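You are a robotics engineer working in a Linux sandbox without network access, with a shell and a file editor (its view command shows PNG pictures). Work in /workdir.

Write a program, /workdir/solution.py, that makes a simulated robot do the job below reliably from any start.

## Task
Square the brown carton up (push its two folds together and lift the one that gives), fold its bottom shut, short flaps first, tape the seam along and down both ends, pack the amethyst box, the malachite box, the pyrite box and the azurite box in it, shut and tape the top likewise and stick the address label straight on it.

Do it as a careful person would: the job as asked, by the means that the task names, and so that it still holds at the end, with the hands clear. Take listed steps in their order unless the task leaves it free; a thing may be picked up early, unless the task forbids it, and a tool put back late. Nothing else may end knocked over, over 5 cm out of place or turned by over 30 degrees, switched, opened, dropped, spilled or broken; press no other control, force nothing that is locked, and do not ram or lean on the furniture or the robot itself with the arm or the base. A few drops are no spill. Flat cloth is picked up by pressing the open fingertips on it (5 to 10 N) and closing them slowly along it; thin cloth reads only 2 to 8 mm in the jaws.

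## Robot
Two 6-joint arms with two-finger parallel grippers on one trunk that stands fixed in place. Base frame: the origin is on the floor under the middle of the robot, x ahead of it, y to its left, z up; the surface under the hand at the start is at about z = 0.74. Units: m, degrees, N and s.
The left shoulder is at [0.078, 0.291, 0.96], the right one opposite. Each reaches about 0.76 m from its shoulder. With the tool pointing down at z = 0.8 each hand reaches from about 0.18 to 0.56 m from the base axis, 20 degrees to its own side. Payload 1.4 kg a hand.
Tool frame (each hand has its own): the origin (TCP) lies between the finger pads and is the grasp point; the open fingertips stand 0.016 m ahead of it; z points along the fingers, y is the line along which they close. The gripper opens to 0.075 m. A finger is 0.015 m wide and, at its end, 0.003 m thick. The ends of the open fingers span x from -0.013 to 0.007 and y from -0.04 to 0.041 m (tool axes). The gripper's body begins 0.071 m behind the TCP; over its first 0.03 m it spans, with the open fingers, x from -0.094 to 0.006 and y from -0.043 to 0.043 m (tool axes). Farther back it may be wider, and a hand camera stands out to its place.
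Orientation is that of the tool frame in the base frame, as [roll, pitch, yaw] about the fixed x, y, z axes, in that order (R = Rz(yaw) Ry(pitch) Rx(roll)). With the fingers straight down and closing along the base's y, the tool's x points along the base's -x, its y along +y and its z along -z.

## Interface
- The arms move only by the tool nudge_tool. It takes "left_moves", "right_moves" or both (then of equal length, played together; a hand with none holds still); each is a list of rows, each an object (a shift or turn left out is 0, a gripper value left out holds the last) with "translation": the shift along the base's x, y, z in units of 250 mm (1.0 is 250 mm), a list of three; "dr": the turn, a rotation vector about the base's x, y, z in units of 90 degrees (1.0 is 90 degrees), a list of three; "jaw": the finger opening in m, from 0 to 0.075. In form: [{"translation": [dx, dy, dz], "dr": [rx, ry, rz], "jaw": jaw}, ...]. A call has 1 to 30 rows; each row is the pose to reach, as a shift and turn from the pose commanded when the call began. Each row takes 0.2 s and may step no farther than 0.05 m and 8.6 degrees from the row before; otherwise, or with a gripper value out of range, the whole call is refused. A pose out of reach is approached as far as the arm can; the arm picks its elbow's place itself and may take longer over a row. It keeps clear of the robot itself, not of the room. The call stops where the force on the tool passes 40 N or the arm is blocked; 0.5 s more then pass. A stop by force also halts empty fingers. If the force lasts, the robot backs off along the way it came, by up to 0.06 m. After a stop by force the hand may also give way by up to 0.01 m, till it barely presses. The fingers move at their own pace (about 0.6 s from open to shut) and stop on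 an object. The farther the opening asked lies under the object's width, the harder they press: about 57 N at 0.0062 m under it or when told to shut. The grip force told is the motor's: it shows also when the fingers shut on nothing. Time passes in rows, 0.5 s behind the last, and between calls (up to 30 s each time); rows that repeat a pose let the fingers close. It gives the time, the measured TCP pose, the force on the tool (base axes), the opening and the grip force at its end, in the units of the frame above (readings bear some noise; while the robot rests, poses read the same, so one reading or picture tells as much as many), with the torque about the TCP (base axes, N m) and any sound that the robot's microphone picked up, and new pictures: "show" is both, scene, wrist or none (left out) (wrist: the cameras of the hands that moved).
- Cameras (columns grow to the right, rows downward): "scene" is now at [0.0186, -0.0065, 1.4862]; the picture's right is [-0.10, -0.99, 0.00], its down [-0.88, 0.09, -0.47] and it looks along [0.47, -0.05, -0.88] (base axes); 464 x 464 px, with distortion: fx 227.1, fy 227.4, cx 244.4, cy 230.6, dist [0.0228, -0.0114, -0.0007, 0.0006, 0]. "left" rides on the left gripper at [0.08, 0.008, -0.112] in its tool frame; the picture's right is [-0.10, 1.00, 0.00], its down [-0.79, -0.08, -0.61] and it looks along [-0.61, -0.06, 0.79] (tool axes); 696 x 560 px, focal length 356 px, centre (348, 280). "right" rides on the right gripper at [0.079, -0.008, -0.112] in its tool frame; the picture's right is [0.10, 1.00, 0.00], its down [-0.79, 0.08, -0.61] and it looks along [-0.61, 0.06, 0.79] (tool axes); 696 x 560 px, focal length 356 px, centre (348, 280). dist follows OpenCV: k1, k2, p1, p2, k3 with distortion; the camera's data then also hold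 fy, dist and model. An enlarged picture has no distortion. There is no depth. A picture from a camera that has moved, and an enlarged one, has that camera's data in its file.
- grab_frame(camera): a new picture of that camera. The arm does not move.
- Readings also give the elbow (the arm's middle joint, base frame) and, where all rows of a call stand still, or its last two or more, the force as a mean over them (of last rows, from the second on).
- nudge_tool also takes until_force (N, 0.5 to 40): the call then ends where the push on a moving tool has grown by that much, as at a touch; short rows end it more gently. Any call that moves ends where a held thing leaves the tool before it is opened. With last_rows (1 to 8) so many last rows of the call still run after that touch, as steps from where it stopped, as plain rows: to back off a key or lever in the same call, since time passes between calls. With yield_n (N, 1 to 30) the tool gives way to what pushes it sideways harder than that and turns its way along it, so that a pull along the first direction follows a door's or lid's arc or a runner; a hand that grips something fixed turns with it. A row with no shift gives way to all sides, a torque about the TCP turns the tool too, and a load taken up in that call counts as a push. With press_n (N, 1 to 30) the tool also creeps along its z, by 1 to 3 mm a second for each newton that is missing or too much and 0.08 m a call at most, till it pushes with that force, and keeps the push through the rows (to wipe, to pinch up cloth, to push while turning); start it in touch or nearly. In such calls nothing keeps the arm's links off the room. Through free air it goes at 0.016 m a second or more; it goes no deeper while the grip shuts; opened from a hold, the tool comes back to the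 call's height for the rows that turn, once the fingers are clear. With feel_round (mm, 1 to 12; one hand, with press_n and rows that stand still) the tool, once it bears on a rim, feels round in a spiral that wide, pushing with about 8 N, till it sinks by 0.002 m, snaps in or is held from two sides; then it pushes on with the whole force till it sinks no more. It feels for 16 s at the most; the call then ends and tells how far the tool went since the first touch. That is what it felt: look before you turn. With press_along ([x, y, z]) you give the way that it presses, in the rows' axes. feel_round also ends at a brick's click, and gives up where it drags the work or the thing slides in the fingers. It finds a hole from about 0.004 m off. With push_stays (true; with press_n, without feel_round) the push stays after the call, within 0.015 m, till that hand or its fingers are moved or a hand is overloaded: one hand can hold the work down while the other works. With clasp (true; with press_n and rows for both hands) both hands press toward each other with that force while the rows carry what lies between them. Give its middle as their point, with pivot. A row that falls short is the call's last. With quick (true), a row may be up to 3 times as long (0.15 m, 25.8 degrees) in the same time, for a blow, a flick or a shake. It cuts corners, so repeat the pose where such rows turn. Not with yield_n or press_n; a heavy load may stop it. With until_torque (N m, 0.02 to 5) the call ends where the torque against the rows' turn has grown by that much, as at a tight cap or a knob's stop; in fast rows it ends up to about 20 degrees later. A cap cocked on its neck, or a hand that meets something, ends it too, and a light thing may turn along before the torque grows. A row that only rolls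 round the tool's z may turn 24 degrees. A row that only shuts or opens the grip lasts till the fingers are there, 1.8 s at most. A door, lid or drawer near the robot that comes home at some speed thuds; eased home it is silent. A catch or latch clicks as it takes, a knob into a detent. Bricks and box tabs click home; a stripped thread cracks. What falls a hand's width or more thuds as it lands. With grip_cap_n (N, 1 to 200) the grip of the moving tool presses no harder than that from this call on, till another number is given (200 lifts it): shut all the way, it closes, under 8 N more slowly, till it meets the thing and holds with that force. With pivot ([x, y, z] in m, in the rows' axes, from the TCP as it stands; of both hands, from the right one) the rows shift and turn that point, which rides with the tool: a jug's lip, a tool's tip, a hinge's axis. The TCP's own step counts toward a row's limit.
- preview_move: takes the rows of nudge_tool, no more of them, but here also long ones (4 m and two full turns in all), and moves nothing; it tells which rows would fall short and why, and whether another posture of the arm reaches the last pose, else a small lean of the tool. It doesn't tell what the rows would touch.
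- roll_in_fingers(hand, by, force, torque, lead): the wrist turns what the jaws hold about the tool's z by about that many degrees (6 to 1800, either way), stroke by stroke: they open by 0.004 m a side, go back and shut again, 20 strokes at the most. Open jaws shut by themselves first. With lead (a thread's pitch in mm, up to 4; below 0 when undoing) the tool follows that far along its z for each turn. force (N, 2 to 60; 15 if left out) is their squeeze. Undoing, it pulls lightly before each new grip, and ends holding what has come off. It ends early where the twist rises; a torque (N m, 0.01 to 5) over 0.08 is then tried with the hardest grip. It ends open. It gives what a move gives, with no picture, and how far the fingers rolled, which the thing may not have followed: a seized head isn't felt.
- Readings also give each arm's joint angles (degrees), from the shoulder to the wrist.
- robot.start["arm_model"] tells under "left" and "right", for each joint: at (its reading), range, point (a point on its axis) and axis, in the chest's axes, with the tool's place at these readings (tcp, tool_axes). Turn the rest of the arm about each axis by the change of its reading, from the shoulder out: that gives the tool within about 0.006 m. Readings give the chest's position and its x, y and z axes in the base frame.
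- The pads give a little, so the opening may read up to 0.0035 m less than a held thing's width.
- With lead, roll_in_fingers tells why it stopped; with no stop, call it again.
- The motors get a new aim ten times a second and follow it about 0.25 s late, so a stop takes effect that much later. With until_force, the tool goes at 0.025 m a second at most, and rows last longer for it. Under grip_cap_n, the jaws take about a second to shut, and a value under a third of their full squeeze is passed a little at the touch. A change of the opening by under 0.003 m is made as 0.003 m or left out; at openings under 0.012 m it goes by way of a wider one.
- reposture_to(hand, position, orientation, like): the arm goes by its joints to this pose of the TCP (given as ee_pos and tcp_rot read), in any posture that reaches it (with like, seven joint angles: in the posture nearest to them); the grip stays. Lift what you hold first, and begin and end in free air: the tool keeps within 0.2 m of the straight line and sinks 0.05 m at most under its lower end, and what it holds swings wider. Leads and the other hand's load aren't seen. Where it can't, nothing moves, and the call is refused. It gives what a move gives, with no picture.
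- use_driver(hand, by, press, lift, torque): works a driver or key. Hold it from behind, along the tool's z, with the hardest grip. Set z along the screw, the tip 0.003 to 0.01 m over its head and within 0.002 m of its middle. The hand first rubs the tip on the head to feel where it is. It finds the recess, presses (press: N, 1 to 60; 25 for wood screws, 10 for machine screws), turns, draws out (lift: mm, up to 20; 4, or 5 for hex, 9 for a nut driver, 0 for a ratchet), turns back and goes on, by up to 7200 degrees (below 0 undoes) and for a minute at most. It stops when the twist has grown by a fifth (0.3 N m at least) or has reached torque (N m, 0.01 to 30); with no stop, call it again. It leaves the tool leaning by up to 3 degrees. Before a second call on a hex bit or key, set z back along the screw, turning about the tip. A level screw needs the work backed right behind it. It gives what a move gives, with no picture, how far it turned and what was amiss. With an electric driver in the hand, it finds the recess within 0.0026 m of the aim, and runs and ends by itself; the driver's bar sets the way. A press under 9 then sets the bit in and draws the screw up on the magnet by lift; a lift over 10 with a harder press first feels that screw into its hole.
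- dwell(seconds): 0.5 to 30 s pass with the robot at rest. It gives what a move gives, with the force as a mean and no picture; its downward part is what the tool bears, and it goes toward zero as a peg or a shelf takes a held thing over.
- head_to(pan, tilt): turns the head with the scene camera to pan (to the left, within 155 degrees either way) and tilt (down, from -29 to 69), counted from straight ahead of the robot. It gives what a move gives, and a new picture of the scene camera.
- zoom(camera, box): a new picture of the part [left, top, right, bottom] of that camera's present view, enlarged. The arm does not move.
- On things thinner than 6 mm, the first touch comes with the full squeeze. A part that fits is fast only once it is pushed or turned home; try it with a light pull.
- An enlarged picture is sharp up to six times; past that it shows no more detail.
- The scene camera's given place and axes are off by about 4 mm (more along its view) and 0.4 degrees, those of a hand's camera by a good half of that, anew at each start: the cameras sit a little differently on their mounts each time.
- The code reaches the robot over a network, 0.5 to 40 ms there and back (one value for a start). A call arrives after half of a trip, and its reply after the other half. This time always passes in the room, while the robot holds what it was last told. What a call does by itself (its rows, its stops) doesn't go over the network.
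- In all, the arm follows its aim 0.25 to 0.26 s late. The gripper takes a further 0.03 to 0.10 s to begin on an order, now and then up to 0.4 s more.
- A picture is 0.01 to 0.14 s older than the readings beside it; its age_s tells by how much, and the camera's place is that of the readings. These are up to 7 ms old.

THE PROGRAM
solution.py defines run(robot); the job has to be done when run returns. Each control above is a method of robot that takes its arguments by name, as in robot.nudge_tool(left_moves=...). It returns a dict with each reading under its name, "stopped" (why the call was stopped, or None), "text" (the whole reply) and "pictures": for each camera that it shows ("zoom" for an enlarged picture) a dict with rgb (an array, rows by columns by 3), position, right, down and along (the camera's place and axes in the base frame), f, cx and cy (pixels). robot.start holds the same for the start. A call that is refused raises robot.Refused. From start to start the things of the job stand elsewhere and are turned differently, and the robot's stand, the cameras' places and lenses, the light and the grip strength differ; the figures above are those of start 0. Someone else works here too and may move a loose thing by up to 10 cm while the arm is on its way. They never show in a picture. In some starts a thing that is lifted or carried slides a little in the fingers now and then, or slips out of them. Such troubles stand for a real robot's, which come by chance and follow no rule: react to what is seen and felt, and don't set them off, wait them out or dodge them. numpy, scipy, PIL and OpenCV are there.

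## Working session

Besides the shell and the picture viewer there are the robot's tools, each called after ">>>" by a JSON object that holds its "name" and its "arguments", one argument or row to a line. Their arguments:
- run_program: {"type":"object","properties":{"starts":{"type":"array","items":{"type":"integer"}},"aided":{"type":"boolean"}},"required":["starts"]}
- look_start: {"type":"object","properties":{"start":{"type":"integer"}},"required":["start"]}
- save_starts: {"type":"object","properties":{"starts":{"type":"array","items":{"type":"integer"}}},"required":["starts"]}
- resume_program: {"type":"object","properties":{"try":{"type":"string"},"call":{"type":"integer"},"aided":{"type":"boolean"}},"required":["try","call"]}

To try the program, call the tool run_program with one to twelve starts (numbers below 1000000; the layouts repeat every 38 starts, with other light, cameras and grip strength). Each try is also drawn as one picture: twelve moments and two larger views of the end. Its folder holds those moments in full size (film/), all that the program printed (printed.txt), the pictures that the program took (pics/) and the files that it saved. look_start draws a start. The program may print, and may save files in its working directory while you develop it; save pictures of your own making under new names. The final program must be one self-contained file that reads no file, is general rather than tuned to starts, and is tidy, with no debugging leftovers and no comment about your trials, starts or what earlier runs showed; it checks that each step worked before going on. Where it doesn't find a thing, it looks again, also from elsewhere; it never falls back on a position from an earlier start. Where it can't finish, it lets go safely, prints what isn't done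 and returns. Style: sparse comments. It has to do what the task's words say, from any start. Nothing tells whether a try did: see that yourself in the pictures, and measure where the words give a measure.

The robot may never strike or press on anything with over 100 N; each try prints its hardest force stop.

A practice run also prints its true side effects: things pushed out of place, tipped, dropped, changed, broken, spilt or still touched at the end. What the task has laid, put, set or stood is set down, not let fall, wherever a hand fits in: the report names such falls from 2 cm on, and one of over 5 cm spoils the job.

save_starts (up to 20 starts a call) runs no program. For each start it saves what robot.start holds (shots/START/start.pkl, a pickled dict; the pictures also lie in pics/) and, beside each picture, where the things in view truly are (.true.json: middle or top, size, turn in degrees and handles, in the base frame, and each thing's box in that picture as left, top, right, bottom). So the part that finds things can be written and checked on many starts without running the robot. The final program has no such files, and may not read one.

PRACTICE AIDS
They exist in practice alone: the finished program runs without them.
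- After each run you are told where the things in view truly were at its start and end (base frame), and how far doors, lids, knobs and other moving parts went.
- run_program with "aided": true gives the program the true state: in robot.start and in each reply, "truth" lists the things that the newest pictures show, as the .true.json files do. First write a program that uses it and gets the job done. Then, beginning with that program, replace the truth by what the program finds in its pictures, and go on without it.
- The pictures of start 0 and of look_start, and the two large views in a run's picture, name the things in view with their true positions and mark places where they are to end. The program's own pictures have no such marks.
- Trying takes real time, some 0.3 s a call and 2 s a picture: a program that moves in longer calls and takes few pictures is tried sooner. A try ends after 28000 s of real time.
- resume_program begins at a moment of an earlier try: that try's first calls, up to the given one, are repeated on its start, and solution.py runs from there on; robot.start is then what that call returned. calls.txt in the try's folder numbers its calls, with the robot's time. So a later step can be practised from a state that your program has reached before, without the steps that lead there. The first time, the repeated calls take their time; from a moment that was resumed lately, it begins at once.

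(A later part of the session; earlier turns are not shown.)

```bash
cd /workdir && cat src/h_boxes.py
```

```text
# ------------------------------------------------------------------- boxes

GRIP_AT = vec(-0.006, 0, 0.008)
PACKING_YAW = 30


@dataclass(frozen=True)
class Grip:
    """A way to take a box that lies so; turn is counted from fingers that close across the way it faces."""
    hand: str
    turn: float
    lean: float
    side: float = 0.0
    depth: float = 0.006
    lie: str = 'flat'

    @property
    def span(self):
        return abs(BOX_LIES[self.lie] @ BOX)[1 if self.turn % 180 == 0 else 0]

    @property
    def jaw(self):
        return min(self.span + 0.024, 0.075)

    @property
    def laid(self):
        """The grip as the box is set down: a tipped one is first turned so far that it sinks on its base."""
        if self.lie == 'flat':
            return self
        return Grip(self.hand, self.turn + 90 * (self.lie == 'on side'), self.lean - 60 * cos(self.turn), 0, 0.004 if self.lie == 'on side' else -0.004)

    def pose(self, bot, box, back=0.0, jaw=None, force=None):
        R = down(box.yaw + self.turn, self.lean, self.side)
        return bot.pose(self.hand, box.top - UP * self.depth - unit(R[:, 2] - UP) * back, R, jaw, GRIP_AT, force)

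    def margin(self, job, box, blocks):
        """Above 0 where the hand can reach the box so and keeps clear of the blocks."""
        if box.lie != self.lie:
            return -1000
        goals = [{self.hand: self.pose(job.bot, box, back, self.jaw)} for back in (0, 0.055)]
        reach = least_room(*goals)
        return reach - 100 if reach < 0 else min(reach - 5, 1000 * gap(*job.bot.sweep(*goals), blocks) - 6 - job.berth)

    def merit(self, job, box, blocks):
        return min(self.margin(job, box, blocks), 8) - abs(self.lean) / 15 - abs(self.side) / 4 - (self.hand == 'right') - (self.span > 0.05)


PACKING_GRIPS = [Grip('left', turn, lean) for turn in (0, 180) for lean in (0, 8, -8)]
OTHER_GRIPS = [Grip(hand, turn, lean, side, 0.014 - abs(side) / 5000) for hand in HANDS for turn in (0, 180, 90, -90)
               for lean in (0, 15, -15, 30, -30, 42) for side in (0, 10, -10, 20, -20)]
OTHER_GRIPS += [Grip(hand, turn, lean, 0, 0.016, lie) for hand in HANDS for lie in ('on end', 'on side')
                for turn, lean in ((0, 20), (0, 30), (0, 42), (180, -12), (180, -22), (180, -35))]


def come_over_box(job, name, grips):
    """Brings open fingers over a box; gives the grip, and the box as that hand's camera sees it."""
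    bot = job.bot
    for least in (-12, -3, -3, -3):
        box = job.boxes[name]
        grip = max(grips, key=lambda g: g.merit(job, box, job.blocks(box)))
        if grip.margin(job, box, job.blocks(box)) < least - job.berth:
            raise Trouble(f'the {name} box cannot be reached')
        job.park(*(h for h in HANDS if h != grip.hand))
        job.travel({grip.hand: grip.pose(bot, box, 0.049 + grip.depth, grip.jaw)})
        bot.settle(grip.hand)
        pic = job.look_from(grip.hand)
        seen, score = fit(pic, box, 0.022, 12, 0.012)
        if score > 0.55 and shows_box(pic, name, seen):
            return grip, seen
        found = find_box([pic], name)
        if found is None or not box.differs(found, 0.01, 8):
            job.look_round()
            found = job.boxes.get(name)
        if found is None:
            raise Trouble(f'the {name} box is gone from the table')
        job.boxes[name] = replace(found, yaw=box.yaw + wrap(found.yaw - box.yaw, 180 if found.lie == 'flat' else 360))
    raise Trouble(f'the {name} box does not stay put')


def take_box(job, name, grips):
    """Lifts a box; gives the grip."""
    bot = job.bot
    grip, seen = come_over_box(job, name, grips)
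    hand = grip.hand
    for _ in range(3):
        bot.go({hand: grip.pose(bot, seen, 0.022 + grip.depth)})
        bot.settle(hand)
        closer, score = fit(job.look_from(hand), seen, 0.013, 5, 0.008)
        print('   take', name, grip, mm(seen.centre - job.boxes[name].centre), round(score, 2), mm(closer.centre - seen.centre))
        if score < 0.3:
            raise Trouble(f'the {name} box has moved')
        seen = closer if score > 0.5 else seen
        bot.go({hand: grip.pose(bot, seen, 0.017 + grip.depth)}, {hand: grip.pose(bot, seen)}, step=0.01)
        bot.settle(hand)
        if not 0.008 < bot.lag(hand)[2] < grip.depth + 0.014:
            break
    if bot.lag(hand)[2] > 0.008:
        job.berth += 8
        raise Trouble(f'the fingers do not get round the {name} box')
    job.berth = 0
    if abs(bot.grip(hand, 0, rows=7, grip_cap_n=14) - grip.span) > 0.007:
        raise Trouble(f'the {name} box is not in the fingers')
    R = grip.pose(bot, seen)[1]
    corners = CORNERS * (seen.size / 2 - 0.012) + UP * (grip.depth + 0.003 - seen.size[2] / 2)
    bot.load[hand] = (np.column_stack([corners @ rot(UP, seen.yaw).T @ R + GRIP_AT, np.full(8, 0.014)]),)
    del job.boxes[name]
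    job.held_box = seen, grip
    bot.go({hand: grip.pose(bot, seen, 0.055)}, step=0.012)
    return grip


def check_held(job, grip):
    if abs(job.bot.width(grip.hand) - grip.span) > 0.007:
        job.bot.load[grip.hand] = ()
        raise Trouble('a box slipped from the fingers')


def plan_move(job, name, balls):
    """A place for a box where it is out of the way and easy to take, and a grip that brings it there."""
    box = job.boxes[name]
    near, crowded = job.blocks(box), job.blocks(box) + room_for_work(job)
    pic = job.look((0.4, 0.2, TABLE), 0.7)
    plain = cv2.blur(((np.abs(pic.light) < 0.55) & (np.abs(pic.yellow - 0.35) < 0.2)).astype(np.float32), (3, 3))
    patch = np.array([(x, y, TABLE) for x in np.linspace(-0.04, 0.04, 7) for y in np.linspace(-0.04, 0.04, 7)])

    def cost(trial):
        nearest = min(distance(trial.centre, other) for other in (job.label, job.gun, *job.boxes.values()) if other is not box)
        if trial.centre[0] < job.table_from + 0.05 or nearest < 0.055 or distance(trial.centre, job.carton) < 0.04:
            return np.inf
        seen = trial.place(patch)[pic.shows(trial.place(patch), job.blocks())]
        return (apart(trial.centre, (0.36, 0.2)) + 2 * max(0, 0.085 - nearest) + in_the_way(job, trial, balls, crowded, 0.008)
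                + (1 - pic.sample(plain, seen).mean() if len(seen) > 20 else 0.2))
    places = [Box(vec(x, y, 0), yaw) for x in np.arange(0.22, 0.55, 0.025) for y in np.arange(-0.05, 0.43, 0.025) for yaw in (0, -45)]
    places = sorted(((cost(trial), trial) for trial in places), key=lambda rated: rated[0])
    plans = []
    for grip in sorted(OTHER_GRIPS, key=lambda g: -g.merit(job, box, near))[:8]:
        fits = ((price, there) for price, trial in places if price < np.inf
                for there in (trial, replace(trial, yaw=trial.yaw + 180)) if grip.laid.margin(job, there, near) > 0)
        price, there = next(fits, (np.inf, None))
        plans.append((price - 0.05 * grip.merit(job, box, near), there, grip))
    price, there, grip = min(plans, key=lambda plan: plan[0])
    if there is None:
        raise Trouble(f'there is no free place for the {name} box')
    return there, grip


def room_for_work(job):
    return Carton(job.spot, PACKING_YAW, 'upright').blocks()


def in_the_way(job, box, balls, blocks, spare=0.0):
    return (gap(*balls, box.blocks()) < 0.012 + spare or distance(job.spot, box) < 0.145 + spare
            or max(grip.margin(job, box, blocks) for grip in PACKING_GRIPS) < spare * 400)


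def put_box(job, there, grip):
    bot, hand, grip = job.bot, grip.hand, grip.laid if there.lie == 'flat' else grip
    job.travel({hand: grip.pose(bot, there, 0.055)}, pace=0.025)
    check_held(job, grip)
    bot.go({hand: grip.pose(bot, there, 0.012)}, {hand: grip.pose(bot, there, 0, force=-UP * 3)}, step=0.008)
    bot.load[hand] = ()
    bot.go({hand: (*bot.read(hand), None)}, step=0.008)
    bot.grip(hand, grip.jaw)
    bot.go({hand: grip.pose(bot, there, 0.06)}, step=0.015)


def drag(job, hands, thing, top, shift, press):
    """Closed fingertips press on a thing at top and draw it along."""
    bot, others, force = job.bot, job.blocks(thing) + [TABLE_TOP], (0.7 * unit(shift) - UP) * press

    def at(by=0.0, push=None):
        return {hand: bot.pose(hand, top + by, R, 0, force=push)}
    ways = []
    for hand, *angles in itertools.product(hands, range(-120, 121, 30), (-20, 0, 15, 30, 45), (0, 20, -20)):
        R = down(*angles)
        clear = min(gap(*bot.sweep(at(), at(shift / 2), at(shift)), others) - 0.006, gap(*bot.sweep(at(UP * 0.02)), thing.blocks()))
        ways.append((min(least_room(at(UP * 0.04), at(), at(shift, force), at(shift + UP * 0.04)), 1000 * clear, 12) - 6 * R[2, 2], hand, R))
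    merit, hand, R = max(ways, key=lambda way: way[0])
    if merit < 0:
        raise Trouble('a thing lies out of reach')
    job.travel(at(UP * 0.04))
    bot.settle(hand)
    seen, score = fit(job.look_from(hand), thing, 0.028, 12, 0.016)
    print('   drag', hand, round(merit), mm(shift), np.round(R[:, 2], 2), round(score, 2), mm(seen.centre - thing.centre))
    top = top + (seen.centre - thing.centre) * (score > 0.48)
    bot.go(at(UP * 0.02), at(), at(0, UP * force[2]), at(0, force), at(shift, force), at(shift), at(shift + UP * 0.04), step=0.008)


def free_box(job, name):
    """Drags a box that no grip can take to a better place nearby, if there is one."""
    def ease(shift):
        return max(grip.margin(job, replace(box, centre=box.centre + shift), blocks) for grip in OTHER_GRIPS)

    def merit(shift):
        way = np.vstack([foot + shift * part for part in np.linspace(0, 1, 9)])
        free = gap(way, 0, blocks) > min(0.004, gap(foot, 0, blocks) - 0.001) and box.centre[0] + shift[0] > job.table_from + 0.04
        return min(ease(shift), 10) - 30 * np.linalg.norm(shift) if free else -np.inf
    for _ in range(3):
        box = job.boxes[name]
        blocks, foot = job.blocks(box), box.place(dots(rectangle(*box.size[:2] / 2, TABLE + 0.005), 0.012)[0])
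        if ease(0) > -2:
            return
        shift = max((heading(a) * d for a in range(0, 360, 15) for d in (0.04, 0.07, 0.1, 0.14)), key=merit)
        print('   free', name, mm(box.centre), round(box.yaw), round(ease(0)), mm(shift), round(merit(shift)))
        if merit(shift) < ease(0) + 2:
            return
        drag(job, HANDS, box, box.top - unit(shift) * 0.006, shift, 5)
        job.look_round()


def clear_boxes(job, balls=(np.zeros((1, 3)), 0.0)):
    """Moves the boxes that lie in the way, or where they could not be taken for packing; tells whether there were any."""
    moved = False
    for name in sorted(job.boxes, key=lambda n: apart(job.boxes[n].centre, (0.06, 0.3))):
        if in_the_way(job, job.boxes[name], balls, job.label.blocks() + room_for_work(job)):
            job.park()
            free_box(job, name)
            there, grip = plan_move(job, name, balls)
            put_box(job, there, take_box(job, name, [grip]))
            job.boxes[name], moved = there, True
    if moved:
        job.look_round()
    return moved


# Row, and how far to the right a box goes down and is let go: the second of a row slides up to the first.
# So all keep to the middle, where the short flaps don't reach.
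SLOTS = ((-1, 0.022, 0.022), (-1, -0.046, -0.028), (1, 0.022, 0.022), (1, -0.046, -0.028))
OVER_CARTON = (-0.015, 0.012, 0.96)


def stow_pose(bot, grip, carton, row, right, outward, height):
    """The left hand with its camera outside the nearer long wall, leaning only as far as its reach asks."""
    P = carton.at(right, outward * row, height - carton.hinge)
    for side in range(0, 29, 2):
        pose = bot.pose('left', P, rot(carton.ahead, -side) @ down(carton.yaw - 90 * (1 + row), grip.lean), None, GRIP_AT)
        if room('left', pose) > 6:
            break
    return {'left': pose}


def stow(job, grip, row, first, last):
    bot = job.bot
    rest = TABLE + BOX[2] - grip.depth + 0.008

    def path(carton, *points):
        return [stow_pose(bot, grip, carton, row, *point) for point in points]

    def rise(carton, right):
        bot.go(*path(carton, (right, 0.037, 0.81), (right, 0.035, 0.85), (right / 2, 0.022, 0.895), OVER_CARTON), step=0.015)
    for least in (0.42, 0.36, 0.3):
        job.travel(path(job.carton, OVER_CARTON)[0], pace=0.025)
        bot.settle('left')
        check_held(job, grip)
        seen, score = fit_rim(job.look_from('left'), job.carton)
        print('   stow', round(score, 2), mm(rot(UP, -seen.yaw) @ (seen.centre - job.carton.centre)), round(seen.yaw - job.carton.yaw))
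        if score > least:
            bot.go(*path(seen, (first / 2, 0.012, 0.925), (first, 0.022, 0.895), (first, 0.036, 0.855)), step=0.015)
            bot.settle('left')
            bot.go(*path(seen, (first, 0.038, 0.82), (first, 0.037, rest + 0.013)), step=0.008, hold=1)
            print('   at', mm(rot(UP, -seen.yaw) @ (bot.point('left', GRIP_AT) - seen.centre)))
            if bot.point('left', GRIP_AT)[2] - seen.centre[2] < rest + 0.0245:
                break
            rise(seen, first)
        job.park('left')
        job.see_carton()
    else:
        raise Trouble('a box does not go into the carton')
    bot.go(*path(seen, (last, 0.036, rest + 0.013), (last, 0.036, rest - 0.003)), step=0.006)
    print('   at', mm(rot(UP, -seen.yaw) @ (bot.point('left', GRIP_AT) - seen.centre)))
    check_held(job, grip)
    bot.load['left'] = ()
    bot.grip('left', BOX[1] + 0.007, rows=5)
    rise(seen, last)
    return job.look_from('left'), seen


def pack(job):
    straighten(job, PACKING_YAW)
    job.look_round()
    for _ in range(10):
        if not job.boxes:
            return
        margins = {name: max(grip.margin(job, box, job.blocks(box)) for grip in PACKING_GRIPS) for name, box in job.boxes.items()}
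        name = max(margins, key=margins.get)
        if margins[name] < -3 and clear_boxes(job):
            continue
        close = stow(job, take_box(job, name, PACKING_GRIPS), *SLOTS[len(job.packed)])
        print('   in', inside(job.bot))
        if lies_inside(*close, name):
            job.packed.append(name)
        job.look_round()
    raise Trouble('a box does not stay in the carton')
```

```bash
cd /workdir && cat src/d_eye.py && sed -n 1,140p src/c_things.py
```

```text
# ------------------------------------------------------------------ vision

SAG = 0.012


class Picture:
    """An undistorted picture; shade holds balls (middles, radii) that may hide things in it."""

    def __init__(self, data, shade=None):
        self.eye = vec(*data['position'])
        self.axes = np.array([data['right'], data['down'], data['along']], float)
        self.f, self.cx, self.cy = data['f'], data['cx'], data['cy']
        self.rgb = data['rgb'].astype(np.float32)
        self.shade = shade
        self.slopes = {}
        log = np.log(cv2.GaussianBlur(self.rgb, (0, 0), 0.8) + 4)
        red, yellow, light = log[..., 0] - log[..., 1], log[..., 1] - log[..., 2], log[..., 1]
        wood = (red > 0.04) & (red < 0.4) & (yellow > 0.17) & (yellow < 0.62) & (light > 3.8)
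        wood = wood if wood.mean() > 0.02 else light > 0
        # Wood and card set the white balance: grey things come out at 0, 0.
        self.red = red - np.median(red[wood]) + 0.19
        self.yellow = yellow - np.median(yellow[wood]) + 0.35
        self.light = light - np.median(light[wood])

    def pixel(self, P):
        d = (np.asarray(P) - self.eye) @ self.axes.T
        z = np.maximum(d[..., 2], 1e-3)
        return np.stack([self.cx + self.f * d[..., 0] / z, self.cy + self.f * d[..., 1] / z], axis=-1)

    def point(self, pixels, z):
        pixels = np.asarray(pixels, float)
        u, v = (pixels[..., 0] - self.cx) / self.f, (pixels[..., 1] - self.cy) / self.f
        ray = np.stack([u, v, np.ones_like(u)], axis=-1) @ self.axes
        return self.eye + ray * ((z - self.eye[2]) / np.minimum(ray[..., 2], -1e-3))[..., None]

    def scale(self, P):
        return self.f / max((np.asarray(P) - self.eye) @ self.axes[2], 0.05)

    def sample(self, image, P):
        uv = self.pixel(P).astype(np.float32)
        flat = uv.reshape(-1, uv.shape[-2], 2)
        out = np.concatenate([cv2.remap(image, flat[i:i + 30000], None, cv2.INTER_LINEAR) for i in range(0, len(flat), 30000)])
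        return out.reshape(uv.shape[:-1] + image.shape[2:])

    def shows(self, P, parts=()):
        """Which points are inside the picture and hidden neither by the arms nor by these cuboids."""
        uv = self.pixel(P)
        seen = (uv > 3).all(axis=1) & (uv < np.array(self.rgb.shape[1::-1]) - 4).all(axis=1)
        sight = self.eye - P
        if self.shade is not None:
            middles, radii = self.shade
            d = middles[None] - P[:, None]
            t = np.clip(np.einsum('nmk,nk->nm', d, sight) / (sight ** 2).sum(axis=1)[:, None], 0, 1)
            seen &= (np.linalg.norm(d - t[..., None] * sight[:, None], axis=2) > radii).all(axis=1)
        for centre, half, R in parts:
            start, way, half = (P - centre) @ R, sight @ R + 1e-12, np.maximum(half - 0.0004, 1e-5)
            t0, t1 = (-half - start) / way, (half - start) / way
            seen &= np.maximum(np.minimum(t0, t1).max(axis=1), 0) >= np.maximum(t0, t1).min(axis=1)
        return seen

    def edges(self, blur):
        """The colour structure tensor, scaled so that a step of any width reads as its height."""
        blur = round(max(blur, 0.7) * 2) / 2
        if blur not in self.slopes:
            tones = np.dstack([self.light, 0.8 * self.yellow, 2.5 * (self.red - 0.45 * self.yellow)]).astype(np.float32)
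            tones = cv2.GaussianBlur(tones, (0, 0), blur) * np.float32(2.5 * np.hypot(blur, 1.1))
            gy, gx = np.gradient(tones, axis=(0, 1))
            self.slopes[blur] = np.dstack([(gx * gx).sum(axis=2), (gx * gy).sum(axis=2), (gy * gy).sum(axis=2)])
        return self.slopes[blur]

    def mask(self, colour, glare=False):
        """With glare, also the yellow that is overexposed, and with it some sunlit wood."""
        r, y, light, clipped = self.red, self.yellow, self.light, self.rgb[..., 0] > 240
        return {'amethyst': lambda: (y < -0.16) & (r > 0.06),
                'azurite': lambda: (y < -0.2) & (r < -0.08) & (r < -0.25 * y - 0.16),
                'malachite': lambda: (r < -0.18) & (y > 0.06),
                'pyrite': lambda: ((r > -0.1) & (r < 0.3 * y)
                                   & ((y > 0.52) | np.where(clipped, glare & (y - 2 * r > 0.32), y > np.maximum(r + 0.33, 0.41)))),
                'red': lambda: (r > 0.5) & (y < 0.4 * r),
                'white': lambda: (np.hypot(r, y) < 0.15) & (light > -0.15)}[colour]()


def blobs(mask, least):
    contours = cv2.findContours(mask.astype(np.uint8), cv2.RETR_EXTERNAL, cv2.CHAIN_APPROX_NONE)[0]
    return [c[:, 0] for c in contours if len(c) >= least]


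def footprint(pic, outline, z):
    """Middle, yaw, length and width of the least rectangle round an outline that lies at this height."""
    (x, y), (a, b), yaw = cv2.minAreaRect(pic.point(outline, z)[:, :2].astype(np.float32) * 1000)
    return vec(x, y, 0) / 1000, wrap(yaw + 90 * (b > a), 180), max(a, b) / 1000, min(a, b) / 1000


def cuboid_edges(centre, half, R):
    corners = centre + (CORNERS * half) @ R.T
    return [(corners[i], corners[j]) for i, j in itertools.combinations(range(8), 2)
            if np.abs(CORNERS[i] - CORNERS[j]).sum() == 2 and np.linalg.norm(corners[i] - corners[j]) > 0.006]


def dots(lines, pitch):
    """Points along the lines, and the direction at each."""
    points, ways = [], []
    for p, q in lines:
        n = max(1, round(np.linalg.norm(q - p) / pitch))
        points.append(p + np.outer((np.arange(n) + 0.5) / n, q - p))
        ways.append(np.tile(unit(q - p), (n, 1)))
    return np.vstack(points), np.vstack(ways)


def outline(pic, thing, pitch):
    """Dots on those edges of a thing that the picture can show, in the thing's own axes."""
    points, ways = dots([e for part in thing.parts() for e in cuboid_edges(*part)] + thing.marks(), pitch)
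    seen = pic.shows(thing.place(points), [(thing.place(c), half, rot(UP, thing.yaw) @ R) for c, half, R in thing.solids()])
    return points[seen], ways[seen]


def evidence(pic, P, ways, blur, shifts):
    """For each shift, how well (0 to 1) the picture has edges along the ways at the points."""
    along = pic.pixel(P + ways * 0.002) - pic.pixel(P)
    tx, ty = (along / np.linalg.norm(along, axis=1, keepdims=True)).T
    J = pic.sample(pic.edges(blur * pic.scale(P.mean(axis=0))), P[None] + shifts[:, None])
    across = J[..., 0] * ty * ty - 2 * J[..., 1] * tx * ty + J[..., 2] * tx * tx
    step = np.sqrt(np.maximum(across - 2 * (J[..., 0] + J[..., 2] - across), 0))
    return (step / (step + 0.1)).mean(axis=1)


def fit(pic, thing, reach=0.012, swing=6.0, rise=0.0):
    """Shifts and turns a thing till its edges match the picture; gives it with its score."""
    size = max(np.linalg.norm(half[:2]) for _, half, _ in thing.bulk())
    score = 0.0
    for step in (size / 30, size / 80, size / 250):
        points, ways = outline(pic, thing, size / 12)
        if len(points) < 12:
            return thing, 0.0
        turn = np.degrees(step / size) * 1.3
        line, lift, yaws = (np.arange(-np.ceil(a / b), np.ceil(a / b) + 0.5) * b
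                            for a, b in ((reach, step), (rise, step * 2), (swing, turn)))
        shifts = np.stack(np.meshgrid(line, line, lift), axis=-1).reshape(-1, 3)
        scores = np.array([evidence(pic, thing.centre + points @ rot(UP, thing.yaw + a).T,
                                    ways @ rot(UP, thing.yaw + a).T, step * 0.7, shifts) for a in yaws])
        i, j = np.unravel_index(scores.argmax(), scores.shape)
        thing, score = replace(thing, centre=thing.centre + shifts[j], yaw=thing.yaw + yaws[i]), scores[i, j]
        reach, swing, rise = step * 1.2, turn * 1.2, rise and step * 2
    return thing, score


def fit_tilted(pic, thing, pivot):
    """Refines a fit for one point of the thing, allowing for a camera that is not tilted as it reads."""
    points, ways = outline(pic, thing, 0.004)

    def misfit(x, blur):
        R = rot(UP, thing.yaw) @ from_rotvec(np.radians(x[3:]))
        return -evidence(pic, thing.place(pivot) + x[:3] / 1000 + (points - pivot) @ R.T, ways @ R.T, blur / 1000, np.zeros((1, 3)))[0]
    x = np.zeros(6)
    for blur in (1.5, 0.7, 0.7, 0.3):
        x = minimize(misfit, x, (blur,), 'Nelder-Mead', options={'initial_simplex': x + np.eye(7, 6) * 2 * blur}).x
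    return replace(thing, centre=thing.place(pivot) + x[:3] / 1000 - rot(UP, thing.yaw + x[5]) @ pivot, yaw=thing.yaw + x[5])


def best_fit(tries, least):
    thing, score = max(tries, key=lambda t: t[1], default=(None, 0))
    return thing if score >= least else None


def on_table(P):
    return 0.12 < P[0] < 0.8 and -0.8 < P[1] < 0.62


def find_table_edge(pic, behind):
    """How far ahead the table begins: the first change of tone all across, coming from `behind`."""
    xs, ys = np.arange(behind, 0.15, -0.003), np.linspace(-0.24, 0.3, 45)
    tones, steps = np.dstack([pic.light, pic.yellow, 2 * pic.red]).astype(np.float32), []
    for slope in (-0.02, 0, 0.02):
        tone = pic.sample(tones, np.stack(np.broadcast_arrays(xs[:, None] + ys * slope, ys, TABLE), axis=-1))
        change = [np.median(part, axis=1) for part in np.split(tone[4:] - tone[:-4], 3, axis=1)]
        steps.append(np.linalg.norm(change, axis=2).min(axis=0))
    return next((x - 0.01 for x, step in zip(xs, np.max(steps, axis=0)) if step > 0.12), xs[-1])


def is_card(pic, P):
    """The share of these places, as far as they show, that has the colour of card or wood."""
    P = P[pic.shows(P)]
    return len(P) and np.mean((np.abs(pic.sample(pic.red, P) - 0.22) < 0.15) & (np.abs(pic.sample(pic.yellow, P) - 0.35) < 0.17))


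def weakest_side(pic, flat):
    """The edge evidence of that side of the flat carton which matches worst; one that doesn't show counts as doubtful."""
    scores = []
    for side in rectangle(0.118, 0.1765, TABLE + 0.008):
        points, ways = dots([side], 0.008)
        seen, turn = pic.shows(flat.place(points)), rot(UP, flat.yaw)
        shifts = np.outer(np.arange(-0.004, 0.0045, 0.001), np.cross(turn @ ways[0], UP))
        scores.append(evidence(pic, flat.place(points[seen]), ways[seen] @ turn.T, 0.001, shifts).max() if seen.sum() > 6 else 0.25)
    return min(scores)


def find_flat(pics, last=None):
    """The flat carton: where it was, or by the two dark slots between its upper flaps."""
    face, tries = np.array([(x, y, TABLE + 0.011) for x in np.linspace(-0.1, 0.1, 9) for y in np.linspace(-0.16, 0.16, 13)]), []
    for pic in pics:
        size = int(0.011 * pic.scale((0.4, -0.15, TABLE))) | 1
        dark = cv2.morphologyEx(pic.light, cv2.MORPH_BLACKHAT, np.ones((size, size), np.uint8))
        guesses = [last] if last else []
        for slot in (blob for least in (0.25, 0.5, 0.8) for blob in blobs((dark > least) & (pic.yellow > 0.15), 30)):
            middle, yaw, length, width = footprint(pic, slot, TABLE + 0.011)
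            if 0.03 < length < 0.085 and width < 0.012 and on_table(middle):
                for end, turned in itertools.product((1, -1), (False, True)):
                    guess = Carton(middle - rot(UP, yaw) @ vec(0.082 * end, -0.035 if turned else 0.035, 0), yaw, 'flat', turned)
                    if all(guess.differs(other, 0.006, 2) for other in guesses if other.turned == turned):
                        guesses.append(guess)
        for guess in guesses:
            if is_card(pic, guess.place(face)) > 0.8:
                flat, score = fit(pic, guess, 0.02, 5)
                tries.append((flat, score * min(1, 0.3 + pic.shows(flat.place(face)).mean()) + weakest_side(pic, flat)))
    return best_fit(tries, 0.68)


def shows_box(pic, name, box, blocks=()):
    """Whether the lid has its colour there, and the base of a tipped box has not, as far as they can be seen."""
    def share(ring, grow):
        points = box.place(dots(box.ring(*ring), 0.008)[0])
        seen = points[pic.shows(points, [*blocks, *box.blocks()]) & (pic.sample(pic.rgb, points)[:, 1] < 250)]
        return pic.sample(cv2.dilate(pic.mask(name, True).astype(np.float32), np.ones((grow, grow))), seen) if len(seen) else []
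    lid = share((0.028, 0.019, 0.017) if box.lie == 'flat' else (0.031, 0.023, 0.008), 7)
    base = [] if box.lie == 'flat' else share((0.031, 0.023, -0.012), 1)
    return (len(lid) <= 8 * (box.lie == 'flat') or np.mean(lid) > 0.6) and (len(base) == 0 or np.mean(base) < 0.3)


def find_box(pics, name):
    def rated(pic, guess, reach, swing):
        box, score = fit(pic, guess, reach, swing)
        return box, score * (1 if shows_box(pic, name, box) else 0.75 if box.lie == 'flat' else 0)
    spots, tries = [], []
    for pic, glare in itertools.product(pics, {False, name == 'pyrite'}):
        lid = cv2.morphologyEx(pic.mask(name, glare).astype(np.uint8), cv2.MORPH_CLOSE, np.ones((5, 5), np.uint8))
        for blob in blobs(lid, 60):
            middle, yaw, length, width = footprint(pic, blob, TABLE + BOX[2] - 0.004)
            if 0.04 < length < 0.11 and 0.017 < width < 0.075 and on_table(middle):
                if all(pic is not other or apart(middle, P) > 0.01 for other, P in spots):
                    spots.append((pic, middle))
                if 0.045 < length < 0.095 and width > 0.03:
                    tries += [rated(pic, Box(middle, yaw + a), 0.009, 14) for a in ((0, 90) if length < width * 1.15 else (0,))]
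    if best_fit(tries, 0.65) is None:
        for (pic, middle), lie, yaw in itertools.product(spots, ('on end', 'on side'), range(0, 360, 30)):
            box, score = rated(pic, Box(middle + heading(yaw) * 0.004, yaw, lie), 0.015, 15)
            tries.append((box, score - 0.2))
    return best_fit(tries, 0.45)


def find_label(pics, z=LABEL_Z):
    tries = []
    for pic in pics:
        size = int(0.018 * pic.scale((0.55, 0.15, LABEL_Z))) | 1
        kernel = cv2.getStructuringElement(cv2.MORPH_ELLIPSE, (size, size))
        paper = np.zeros(pic.light.shape, np.uint8)
        cv2.fillPoly(paper, blobs(pic.mask('white'), 60), 1)
        for blob in blobs(cv2.morphologyEx(paper, cv2.MORPH_OPEN, kernel), 60):
            middle, yaw, length, width = footprint(pic, blob, z)
            if abs(length - LABEL[0]) < 0.02 and abs(width - LABEL[1]) < 0.03 and on_table(middle):
                tries.append(fit(pic, Label(level(middle, z - LABEL_Z), yaw), 0.012, 6))
    return best_fit(tries, 0.5)


def find_gun(pics):
    """The tape gun: flat, by its red hub and its red handle; else by its handle and the best match of its outline."""
    handle, tries = dots(rectangle(0.05, 0.005, 0.008), 0.01)[0] + HANDLE, []
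    reds = [(pic, cv2.morphologyEx(pic.mask('red').astype(np.float32), cv2.MORPH_OPEN, np.ones((7, 7), np.uint8))) for pic in pics]
    for pic, red in reds:
        for blob in blobs(red, 60):
            hub, _, length, width = footprint(pic, blob, 0.795)
            if 0.055 < width and length < 0.09 and on_table(hub):
                guns = [Gun(hub - rot(UP, yaw) @ ROLL, yaw) for yaw in range(-180, 180, 2)]
                covers = [pic.sample(red, gun.at(handle)).mean() for gun in guns]
                if max(covers) > 0.7:
                    tries.append(fit(pic, guns[np.argmax(covers)], 0.006, 7))
    for pic, red in reds if best_fit(tries, 0.62) is None else []:
        for blob, lie, sign in itertools.product(blobs(red, 60), RESTING, (1, -1)):
            middle, yaw, length, width = footprint(pic, blob, 0.768)
            if 0.06 < length < 0.2 and width < 0.065 and on_table(middle):
                ends = {s: Gun(np.zeros(3), 0, lie).local(HANDLE + EX * 0.06 * s) for s in (-1, 1)}
                tail, neck = (pic.point(pic.pixel(level(middle + heading(yaw) * sign * s * (length / 2 - 0.008), 0.768)), end[2])
                              for s, end in ends.items())
                yaw = yaw_of(neck - tail)
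                gun, score = fit(pic, Gun(level(tail - rot(UP, yaw) @ ends[-1]), yaw, lie), 0.03, 20)
                tries.append((gun, score * (0.5 + 0.5 * pic.shows(gun.at(dots(circle(ROLL, 0.055), 1)[0])).mean())))
    return best_fit(tries, 0.45)


def find_tip(pic, P, pointing):
    """The tip of the dark finger that is thought to end at P."""
    size = int(0.003 * pic.scale(P)) | 1
    grey = (pic.light < -0.1) & (np.abs(pic.yellow) < 0.19) & (np.abs(pic.red) < np.where(pic.light < -0.7, 0.28, 0.12))
    dark = cv2.morphologyEx(grey.astype(np.uint8), cv2.MORPH_OPEN, np.ones((size, size), np.uint8))
    way = unit(pic.pixel(P + pointing * 0.01) - pic.pixel(P))
    fingers = max(blobs(dark, 60), default=None,
                  key=lambda blob: cv2.pointPolygonTest(blob, tuple(pic.pixel(P - pointing * 0.06).astype(np.float32)), True))
    if fingers is None:
        return None
    fingers = fingers[np.linalg.norm(fingers - pic.pixel(P), axis=1) < 0.05 * pic.scale(P)]
    end = fingers[fingers @ way > np.max(fingers @ way, initial=-1e9) - 0.003 * pic.scale(P)]
    seen = pic.point(end.mean(axis=0), P[2]) if len(end) else None
    return seen if seen is not None and apart(seen, P) < 0.038 else None


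def find_roller(pic, P):
    """The black end of the gun's roller, which is thought to be at P."""
    size = int(0.004 * pic.scale(P)) | 1
    black = (pic.light < -0.8) & (np.abs(pic.yellow) < 0.22) & (np.abs(pic.red) < 0.35)
    black = cv2.morphologyEx(black.astype(np.uint8), cv2.MORPH_OPEN, np.ones((size, size), np.uint8))
    spots = [pic.point(cv2.minEnclosingCircle(blob)[0], P[2]) for blob in blobs(black, 12)
             if cv2.minEnclosingCircle(blob)[1] < 0.018 * pic.scale(P)]
    seen = min(spots, key=lambda spot: apart(spot, P), default=None)
    return seen if seen is not None and apart(seen, P) < 0.06 else None


def flap_stands(pic, carton, k):
    """Whether the flutes in the edge of an upper flap show where they would if that stood up."""
    ripples = []
    for angle in range(-12, 22 if k in (NEAR, FAR) else 40):
        middle, half, R = replace(carton, flaps=(angle,) * 4).parts()[3 * k + 1]
        rim = middle + R[:, 2] * half[2] + np.outer(np.arange(-0.9 * half[0], 0.9 * half[0], 0.0005), R[:, 0])
        light = pic.sample(pic.light, carton.place(rim))
        ripples.append(np.median(np.abs(light - gaussian_filter1d(light, 5))))
    print('   rim', k, round(float(max(ripples)), 3))
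    return max(ripples) > 0.038


def lies_inside(pic, carton, name):
    """Whether the box's colour shows over the floor of the open carton."""
    grid = np.stack(np.meshgrid(np.arange(-0.068, 0.069, 0.003), np.arange(-0.1, 0.101, 0.003), TABLE + 0.042), axis=-1)
    floor = replace(carton, centre=level(carton.centre)).place(grid.reshape(-1, 3))
    colour = cv2.morphologyEx(pic.mask(name).astype(np.float32), cv2.MORPH_OPEN, np.ones((3, 3), np.uint8))
    return pic.sample(colour, floor[pic.shows(floor)]).sum() > 12


def held_label_twist(pic, P, yaw):
    """How far the label that is held at P is turned from this yaw, if its edge in the fingers shows."""
    paper = cv2.morphologyEx(pic.mask('white').astype(np.uint8), cv2.MORPH_OPEN, np.ones((3, 3), np.uint8))
    for blob in sorted(blobs(paper, 100), key=cv2.contourArea, reverse=True):
        x, y, _ = ((pic.point(blob, P[2] - SAG) - P) @ rot(UP, yaw)).T
        a, b = np.argmax(y - 2 * x), np.argmax(-y - 2 * x)
        print('   blob', mm((x.mean(), y.mean(), np.ptp(x), np.ptp(y))), mm((x[a], y[a], x[b], y[b])))
        if apart((x.mean(), y.mean()), (0.03, 0)) < 0.06 and min(np.ptp(x), np.ptp(y)) > 0.025:
            whole = abs(y[a] - y[b] - LABEL[1]) < 0.015 and abs(x[a] + x[b] + 0.03) < 0.06
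            return np.degrees(np.arctan2(x[b] - x[a], y[a] - y[b])) * whole
    return 0.0


def fit_rim(pic, carton):
    """Shifts and turns the open carton till the corrugated edges of its flaps match a close picture."""
    fine = np.abs(pic.light - cv2.GaussianBlur(pic.light, (0, 0), 3))
    rough = cv2.GaussianBlur(fine / (fine + 0.15), (0, 0), 2.4)
    points = dots(rectangle(WIDTH / 2, LENGTH / 2, carton.hinge + FLAP - 0.002), 0.008)[0]
    points = points[pic.shows(carton.place(points))]
    if len(points) < 25:
        return carton, 0.0
    for step, count in ((0.003, 7), (0.001, 3)):
        line, yaws = np.arange(-count, count + 1) * step, carton.yaw + np.arange(-4, 5) * step * 600
        shifts = np.stack(np.meshgrid(line, line, np.arange(-3, 4) * step * 1.5), axis=-1).reshape(-1, 3)
        scores = np.array([pic.sample(rough, carton.centre + points @ rot(UP, a).T + shifts[:, None]).mean(axis=1) for a in yaws])
        i, j = np.unravel_index(scores.argmax(), scores.shape)
        carton = replace(carton, centre=carton.centre + shifts[j], yaw=yaws[i])
    return carton, scores[i, j]


def seam_tint(pic, carton, places):
    """How much more orange than the card beside it the seam is at these places."""
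    def tone(right, lines):
        return np.median(pic.sample(pic.red + pic.yellow, np.array([carton.at(right, ahead, 0.002) for ahead in lines])))
    return np.array([tone(right, np.linspace(-0.012, 0.012, 8)) - tone(right, (-0.05, -0.04, 0.04, 0.05)) for right in places])


def wall_is_taped(pic, carton):
    """Whether the tape runs well down the right end wall, from where the picture shows its upper edge."""
    depths, lines = np.arange(-0.03, 0.1, 0.002), np.arange(-0.06, 0.061, 0.004)
    wall = np.array([[carton.at(LENGTH / 2 + 0.002, ahead, -depth) for ahead in lines] for depth in depths])
    tone, light = pic.sample(pic.red + pic.yellow, wall), pic.sample(pic.light, wall)
    middle = max(range(9, 22), key=lambda i: tone[15:45, i - 5:i + 6].sum())
    beside = [middle - 9, middle - 8, middle + 8, middle + 9]
    edge = 2 + np.abs(light[3:29, beside] - light[1:27, beside]).reshape(-1, 2, 2).sum(axis=2).argmax(axis=0).sum() // 2
    taped = np.median(tone[:, middle - 3:middle + 4], axis=1) > np.median(tone[edge + 4:edge + 25, beside]) + 0.15
    print('   wall', round(lines[middle], 3), round(depths[edge], 3), ''.join('#' if t else '.' for t in taped[edge:]))
    run = max(re.finditer('1+|$', ''.join(map(str, taped.astype(int)))), key=lambda found: len(found[0]))
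    return run.start() <= edge + 10 and run.end() > max(edge, run.start()) + 20


def top_agrees(pic, carton):
    """1 if it is dark where the carton would be open from above, or light where it would be closed; else down to 0.6."""
    middle, half, _ = carton.bulk()[0]
    top = carton.place([middle + half * vec(x, y, 1) for x in np.linspace(-0.8, 0.8, 9) for y in np.linspace(-0.8, 0.8, 11)])
    top = top[pic.shows(top)]
    sign = 1 if carton.stance == 'lying' or carton.is_shut else -1 if carton.flaps == UNFOLDED else 0
    return 1 if len(top) < 20 else 1 + np.clip(sign * (np.median(pic.sample(pic.light, top)) + 0.27) * 3, -0.4, 0)


def fit_carton(pic, guess, wide):
    ranges = ((0.004, 3), (0.025, 12), (0.11, 45))[:2 + wide]
    carton, score = max((fit(pic, guess, reach, swing) for reach, swing in ranges),
                        key=lambda t: t[1] - 0.4 * max(0, apart(t[0].centre, guess.centre) - 0.03))
    if guess.stance != 'upright' and guess.flaps[NEAR] < 30:
        for skews, reach, swing in ((np.arange(-24, 25, 8), 0.008, 8), (np.arange(-3, 4, 3), 0.003, 2)):
            carton, score = max((fit(pic, replace(carton, skew=carton.skew + a), reach, swing) for a in skews), key=lambda t: t[1])
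    return replace(carton, yaw=wrap(carton.yaw, 180)), score


# ------------------------------------------------------------------ things

LENGTH, WIDTH, WALL, FLAP, CARD = 0.213, 0.143, 0.096, 0.07, 0.004
BOX = vec(0.062, 0.046, 0.034)
# How a box can lie: the turn from flat. When it is tipped its base faces ahead.
BOX_LIES = {'flat': np.eye(3), 'on end': rot(EY, -90), 'on side': rot(EY, -90) @ rot(UP, 90)}
LABEL, LABEL_Z = vec(0.114, 0.076, 0.001), 0.815
ROLL, ROLLER, HANDLE = vec(0.037, 0.0075, 0), vec(0.142, -0.051, 0), vec(-0.093, -0.017, 0)
ROLLER_RADIUS = 0.0115
PLATE = [vec(x, y, -0.028) for x, y in ((-0.039, 0.022), (0.064, 0.024), (0.143, -0.046), (0.137, -0.056), (0.094, -0.046), (-0.037, -0.036))]
# How the tape gun can lie: its roll, its pitch and the height of its middle.
RESTING = {'flat': (0, 0, 0.769), 'flipped': (180, 4.5, 0.767), 'roller up': (-90, 20.7, 0.789), 'roller down': (90, 6.7, 0.786)}
LIES = {**RESTING, 'rising': (-103, 20.7, 0.794), 'tipping right': (-40, 16.5, 0.79), 'tipping left': (40, 5, 0.788)}
NEAR, RIGHT, FAR, LEFT = range(4)
UNFOLDED, TUCKED, AJAR, SHUT = (0, 0, 0, 0), (0, 98, 0, 98), (45, 98, 45, 98), (90, 90, 90, 90)


@dataclass(frozen=True, eq=False)
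class Thing:
    """Something that lies on the table; parts() are cuboids about its middle, x along its yaw."""
    centre: np.ndarray
    yaw: float

    @property
    def ahead(self):
        return heading(self.yaw)

    @property
    def right(self):
        return heading(self.yaw - 90)

    def place(self, local):
        return self.centre + np.asarray(local) @ rot(UP, self.yaw).T

    def blocks(self):
        return [(self.place(c), half, rot(UP, self.yaw) @ R) for c, half, R in self.bulk()]

    def bulk(self):
        return self.parts()

    def marks(self):
        return []

    def solids(self):
        return self.parts()

    def differs(self, other, shift, turn):
        return apart(self.centre, other.centre) > shift or abs(wrap(self.yaw - other.yaw)) > turn


def polygon(corners):
    return list(zip(corners, corners[1:] + corners[:1]))


def rectangle(x, y, z):
    return polygon([vec(x, y, z), vec(-x, y, z), vec(-x, -y, z), vec(x, -y, z)])


def circle(centre, radius):
    return polygon([centre + heading(a) * radius for a in range(0, 360, 15)])


@dataclass(frozen=True, eq=False)
class Box(Thing):
    lie: str = 'flat'

    @property
    def size(self):
        return np.abs(BOX_LIES[self.lie] @ BOX)

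    @property
    def top(self):
        return self.place(UP * (TABLE + self.size[2]))

    def ring(self, x, y, z):
        """A rectangle that is level where the box lies flat, counted from its middle."""
        return np.array(rectangle(x, y, z)) @ BOX_LIES[self.lie].T + UP * (TABLE + self.size[2] / 2)

    def parts(self):
        return [block(UP * (TABLE + self.size[2] / 2), self.size, 0)]

    def marks(self):
        return [*self.ring(0.026, 0.0145, 0.017), *([] if self.lie == 'flat' else self.ring(0.031, 0.023, -0.005))]


class Label(Thing):
    """The label on its feeder; it overhangs at its back end."""

    def parts(self):
        return [block(UP * LABEL_Z, LABEL, 0)]

    def bulk(self):
        return self.parts() + [block((0.026, 0, TABLE + 0.0375), (0.118, 0.12, 0.075), 0)]


@dataclass(frozen=True, eq=False)
class Gun(Thing):
    """The tape gun. In its own axes x leads from the handle to the roller, and z away from its steel plate."""
    lie: str = 'flat'

    @property
    def tilt(self):
        return rot(EY, -LIES[self.lie][1]) @ rot(EX, LIES[self.lie][0])

    @property
    def axes(self):
        return rot(UP, self.yaw) @ self.tilt

    def local(self, point):
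        return point @ self.tilt.T + UP * LIES[self.lie][2]

    def at(self, point=np.zeros(3), up=0.0):
        return self.place(self.local(point)) + UP * up

    def tilted(self, *blocks):
        return [(self.local(centre), half, self.tilt @ R) for centre, half, R in blocks]

    def parts(self):
        return self.tilted(block(HANDLE, (0.12, 0.022, 0.026), 0))

    def marks(self):
        lines = circle(ROLL + UP * 0.025, 0.055) + circle(ROLL + UP * 0.026, 0.036)
        if self.lie != 'flat':
            lines += circle(ROLL - UP * 0.025, 0.055) + polygon(PLATE)
            lines += [(ROLLER + heading(a) * ROLLER_RADIUS + UP * z, ROLLER + heading(a + 60) * ROLLER_RADIUS + UP * z)
                      for a in range(0, 360, 60) for z in (-0.025, 0.025)]
        return [(self.local(p), self.local(q)) for p, q in lines]

    def solids(self):
        roll = [block(ROLL, (0.1, 0.042, 0.049), a) for a in (0, 45, 90, 135)]
        plate = block((0.015, -0.008, -0.027), (0.1, 0.056, 0.002), 0), block((0.09, -0.02, -0.027), (0.1, 0.022, 0.002), -36)
        return self.parts() + (self.tilted(*roll, *plate) if self.lie != 'flat' else [])

    def bulk(self):
        roll = [block(ROLL, (0.112, 0.047, 0.058), a) for a in (0, 45, 90, 135)]
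        plate = [block((0.015, -0.008, -0.027), (0.135, 0.08, 0.026), 0)] * (self.lie != 'flat')
        return self.parts() + self.tilted(*roll, block((0.125, -0.025, 0), (0.08, 0.08, 0.058), 0), *plate)
```

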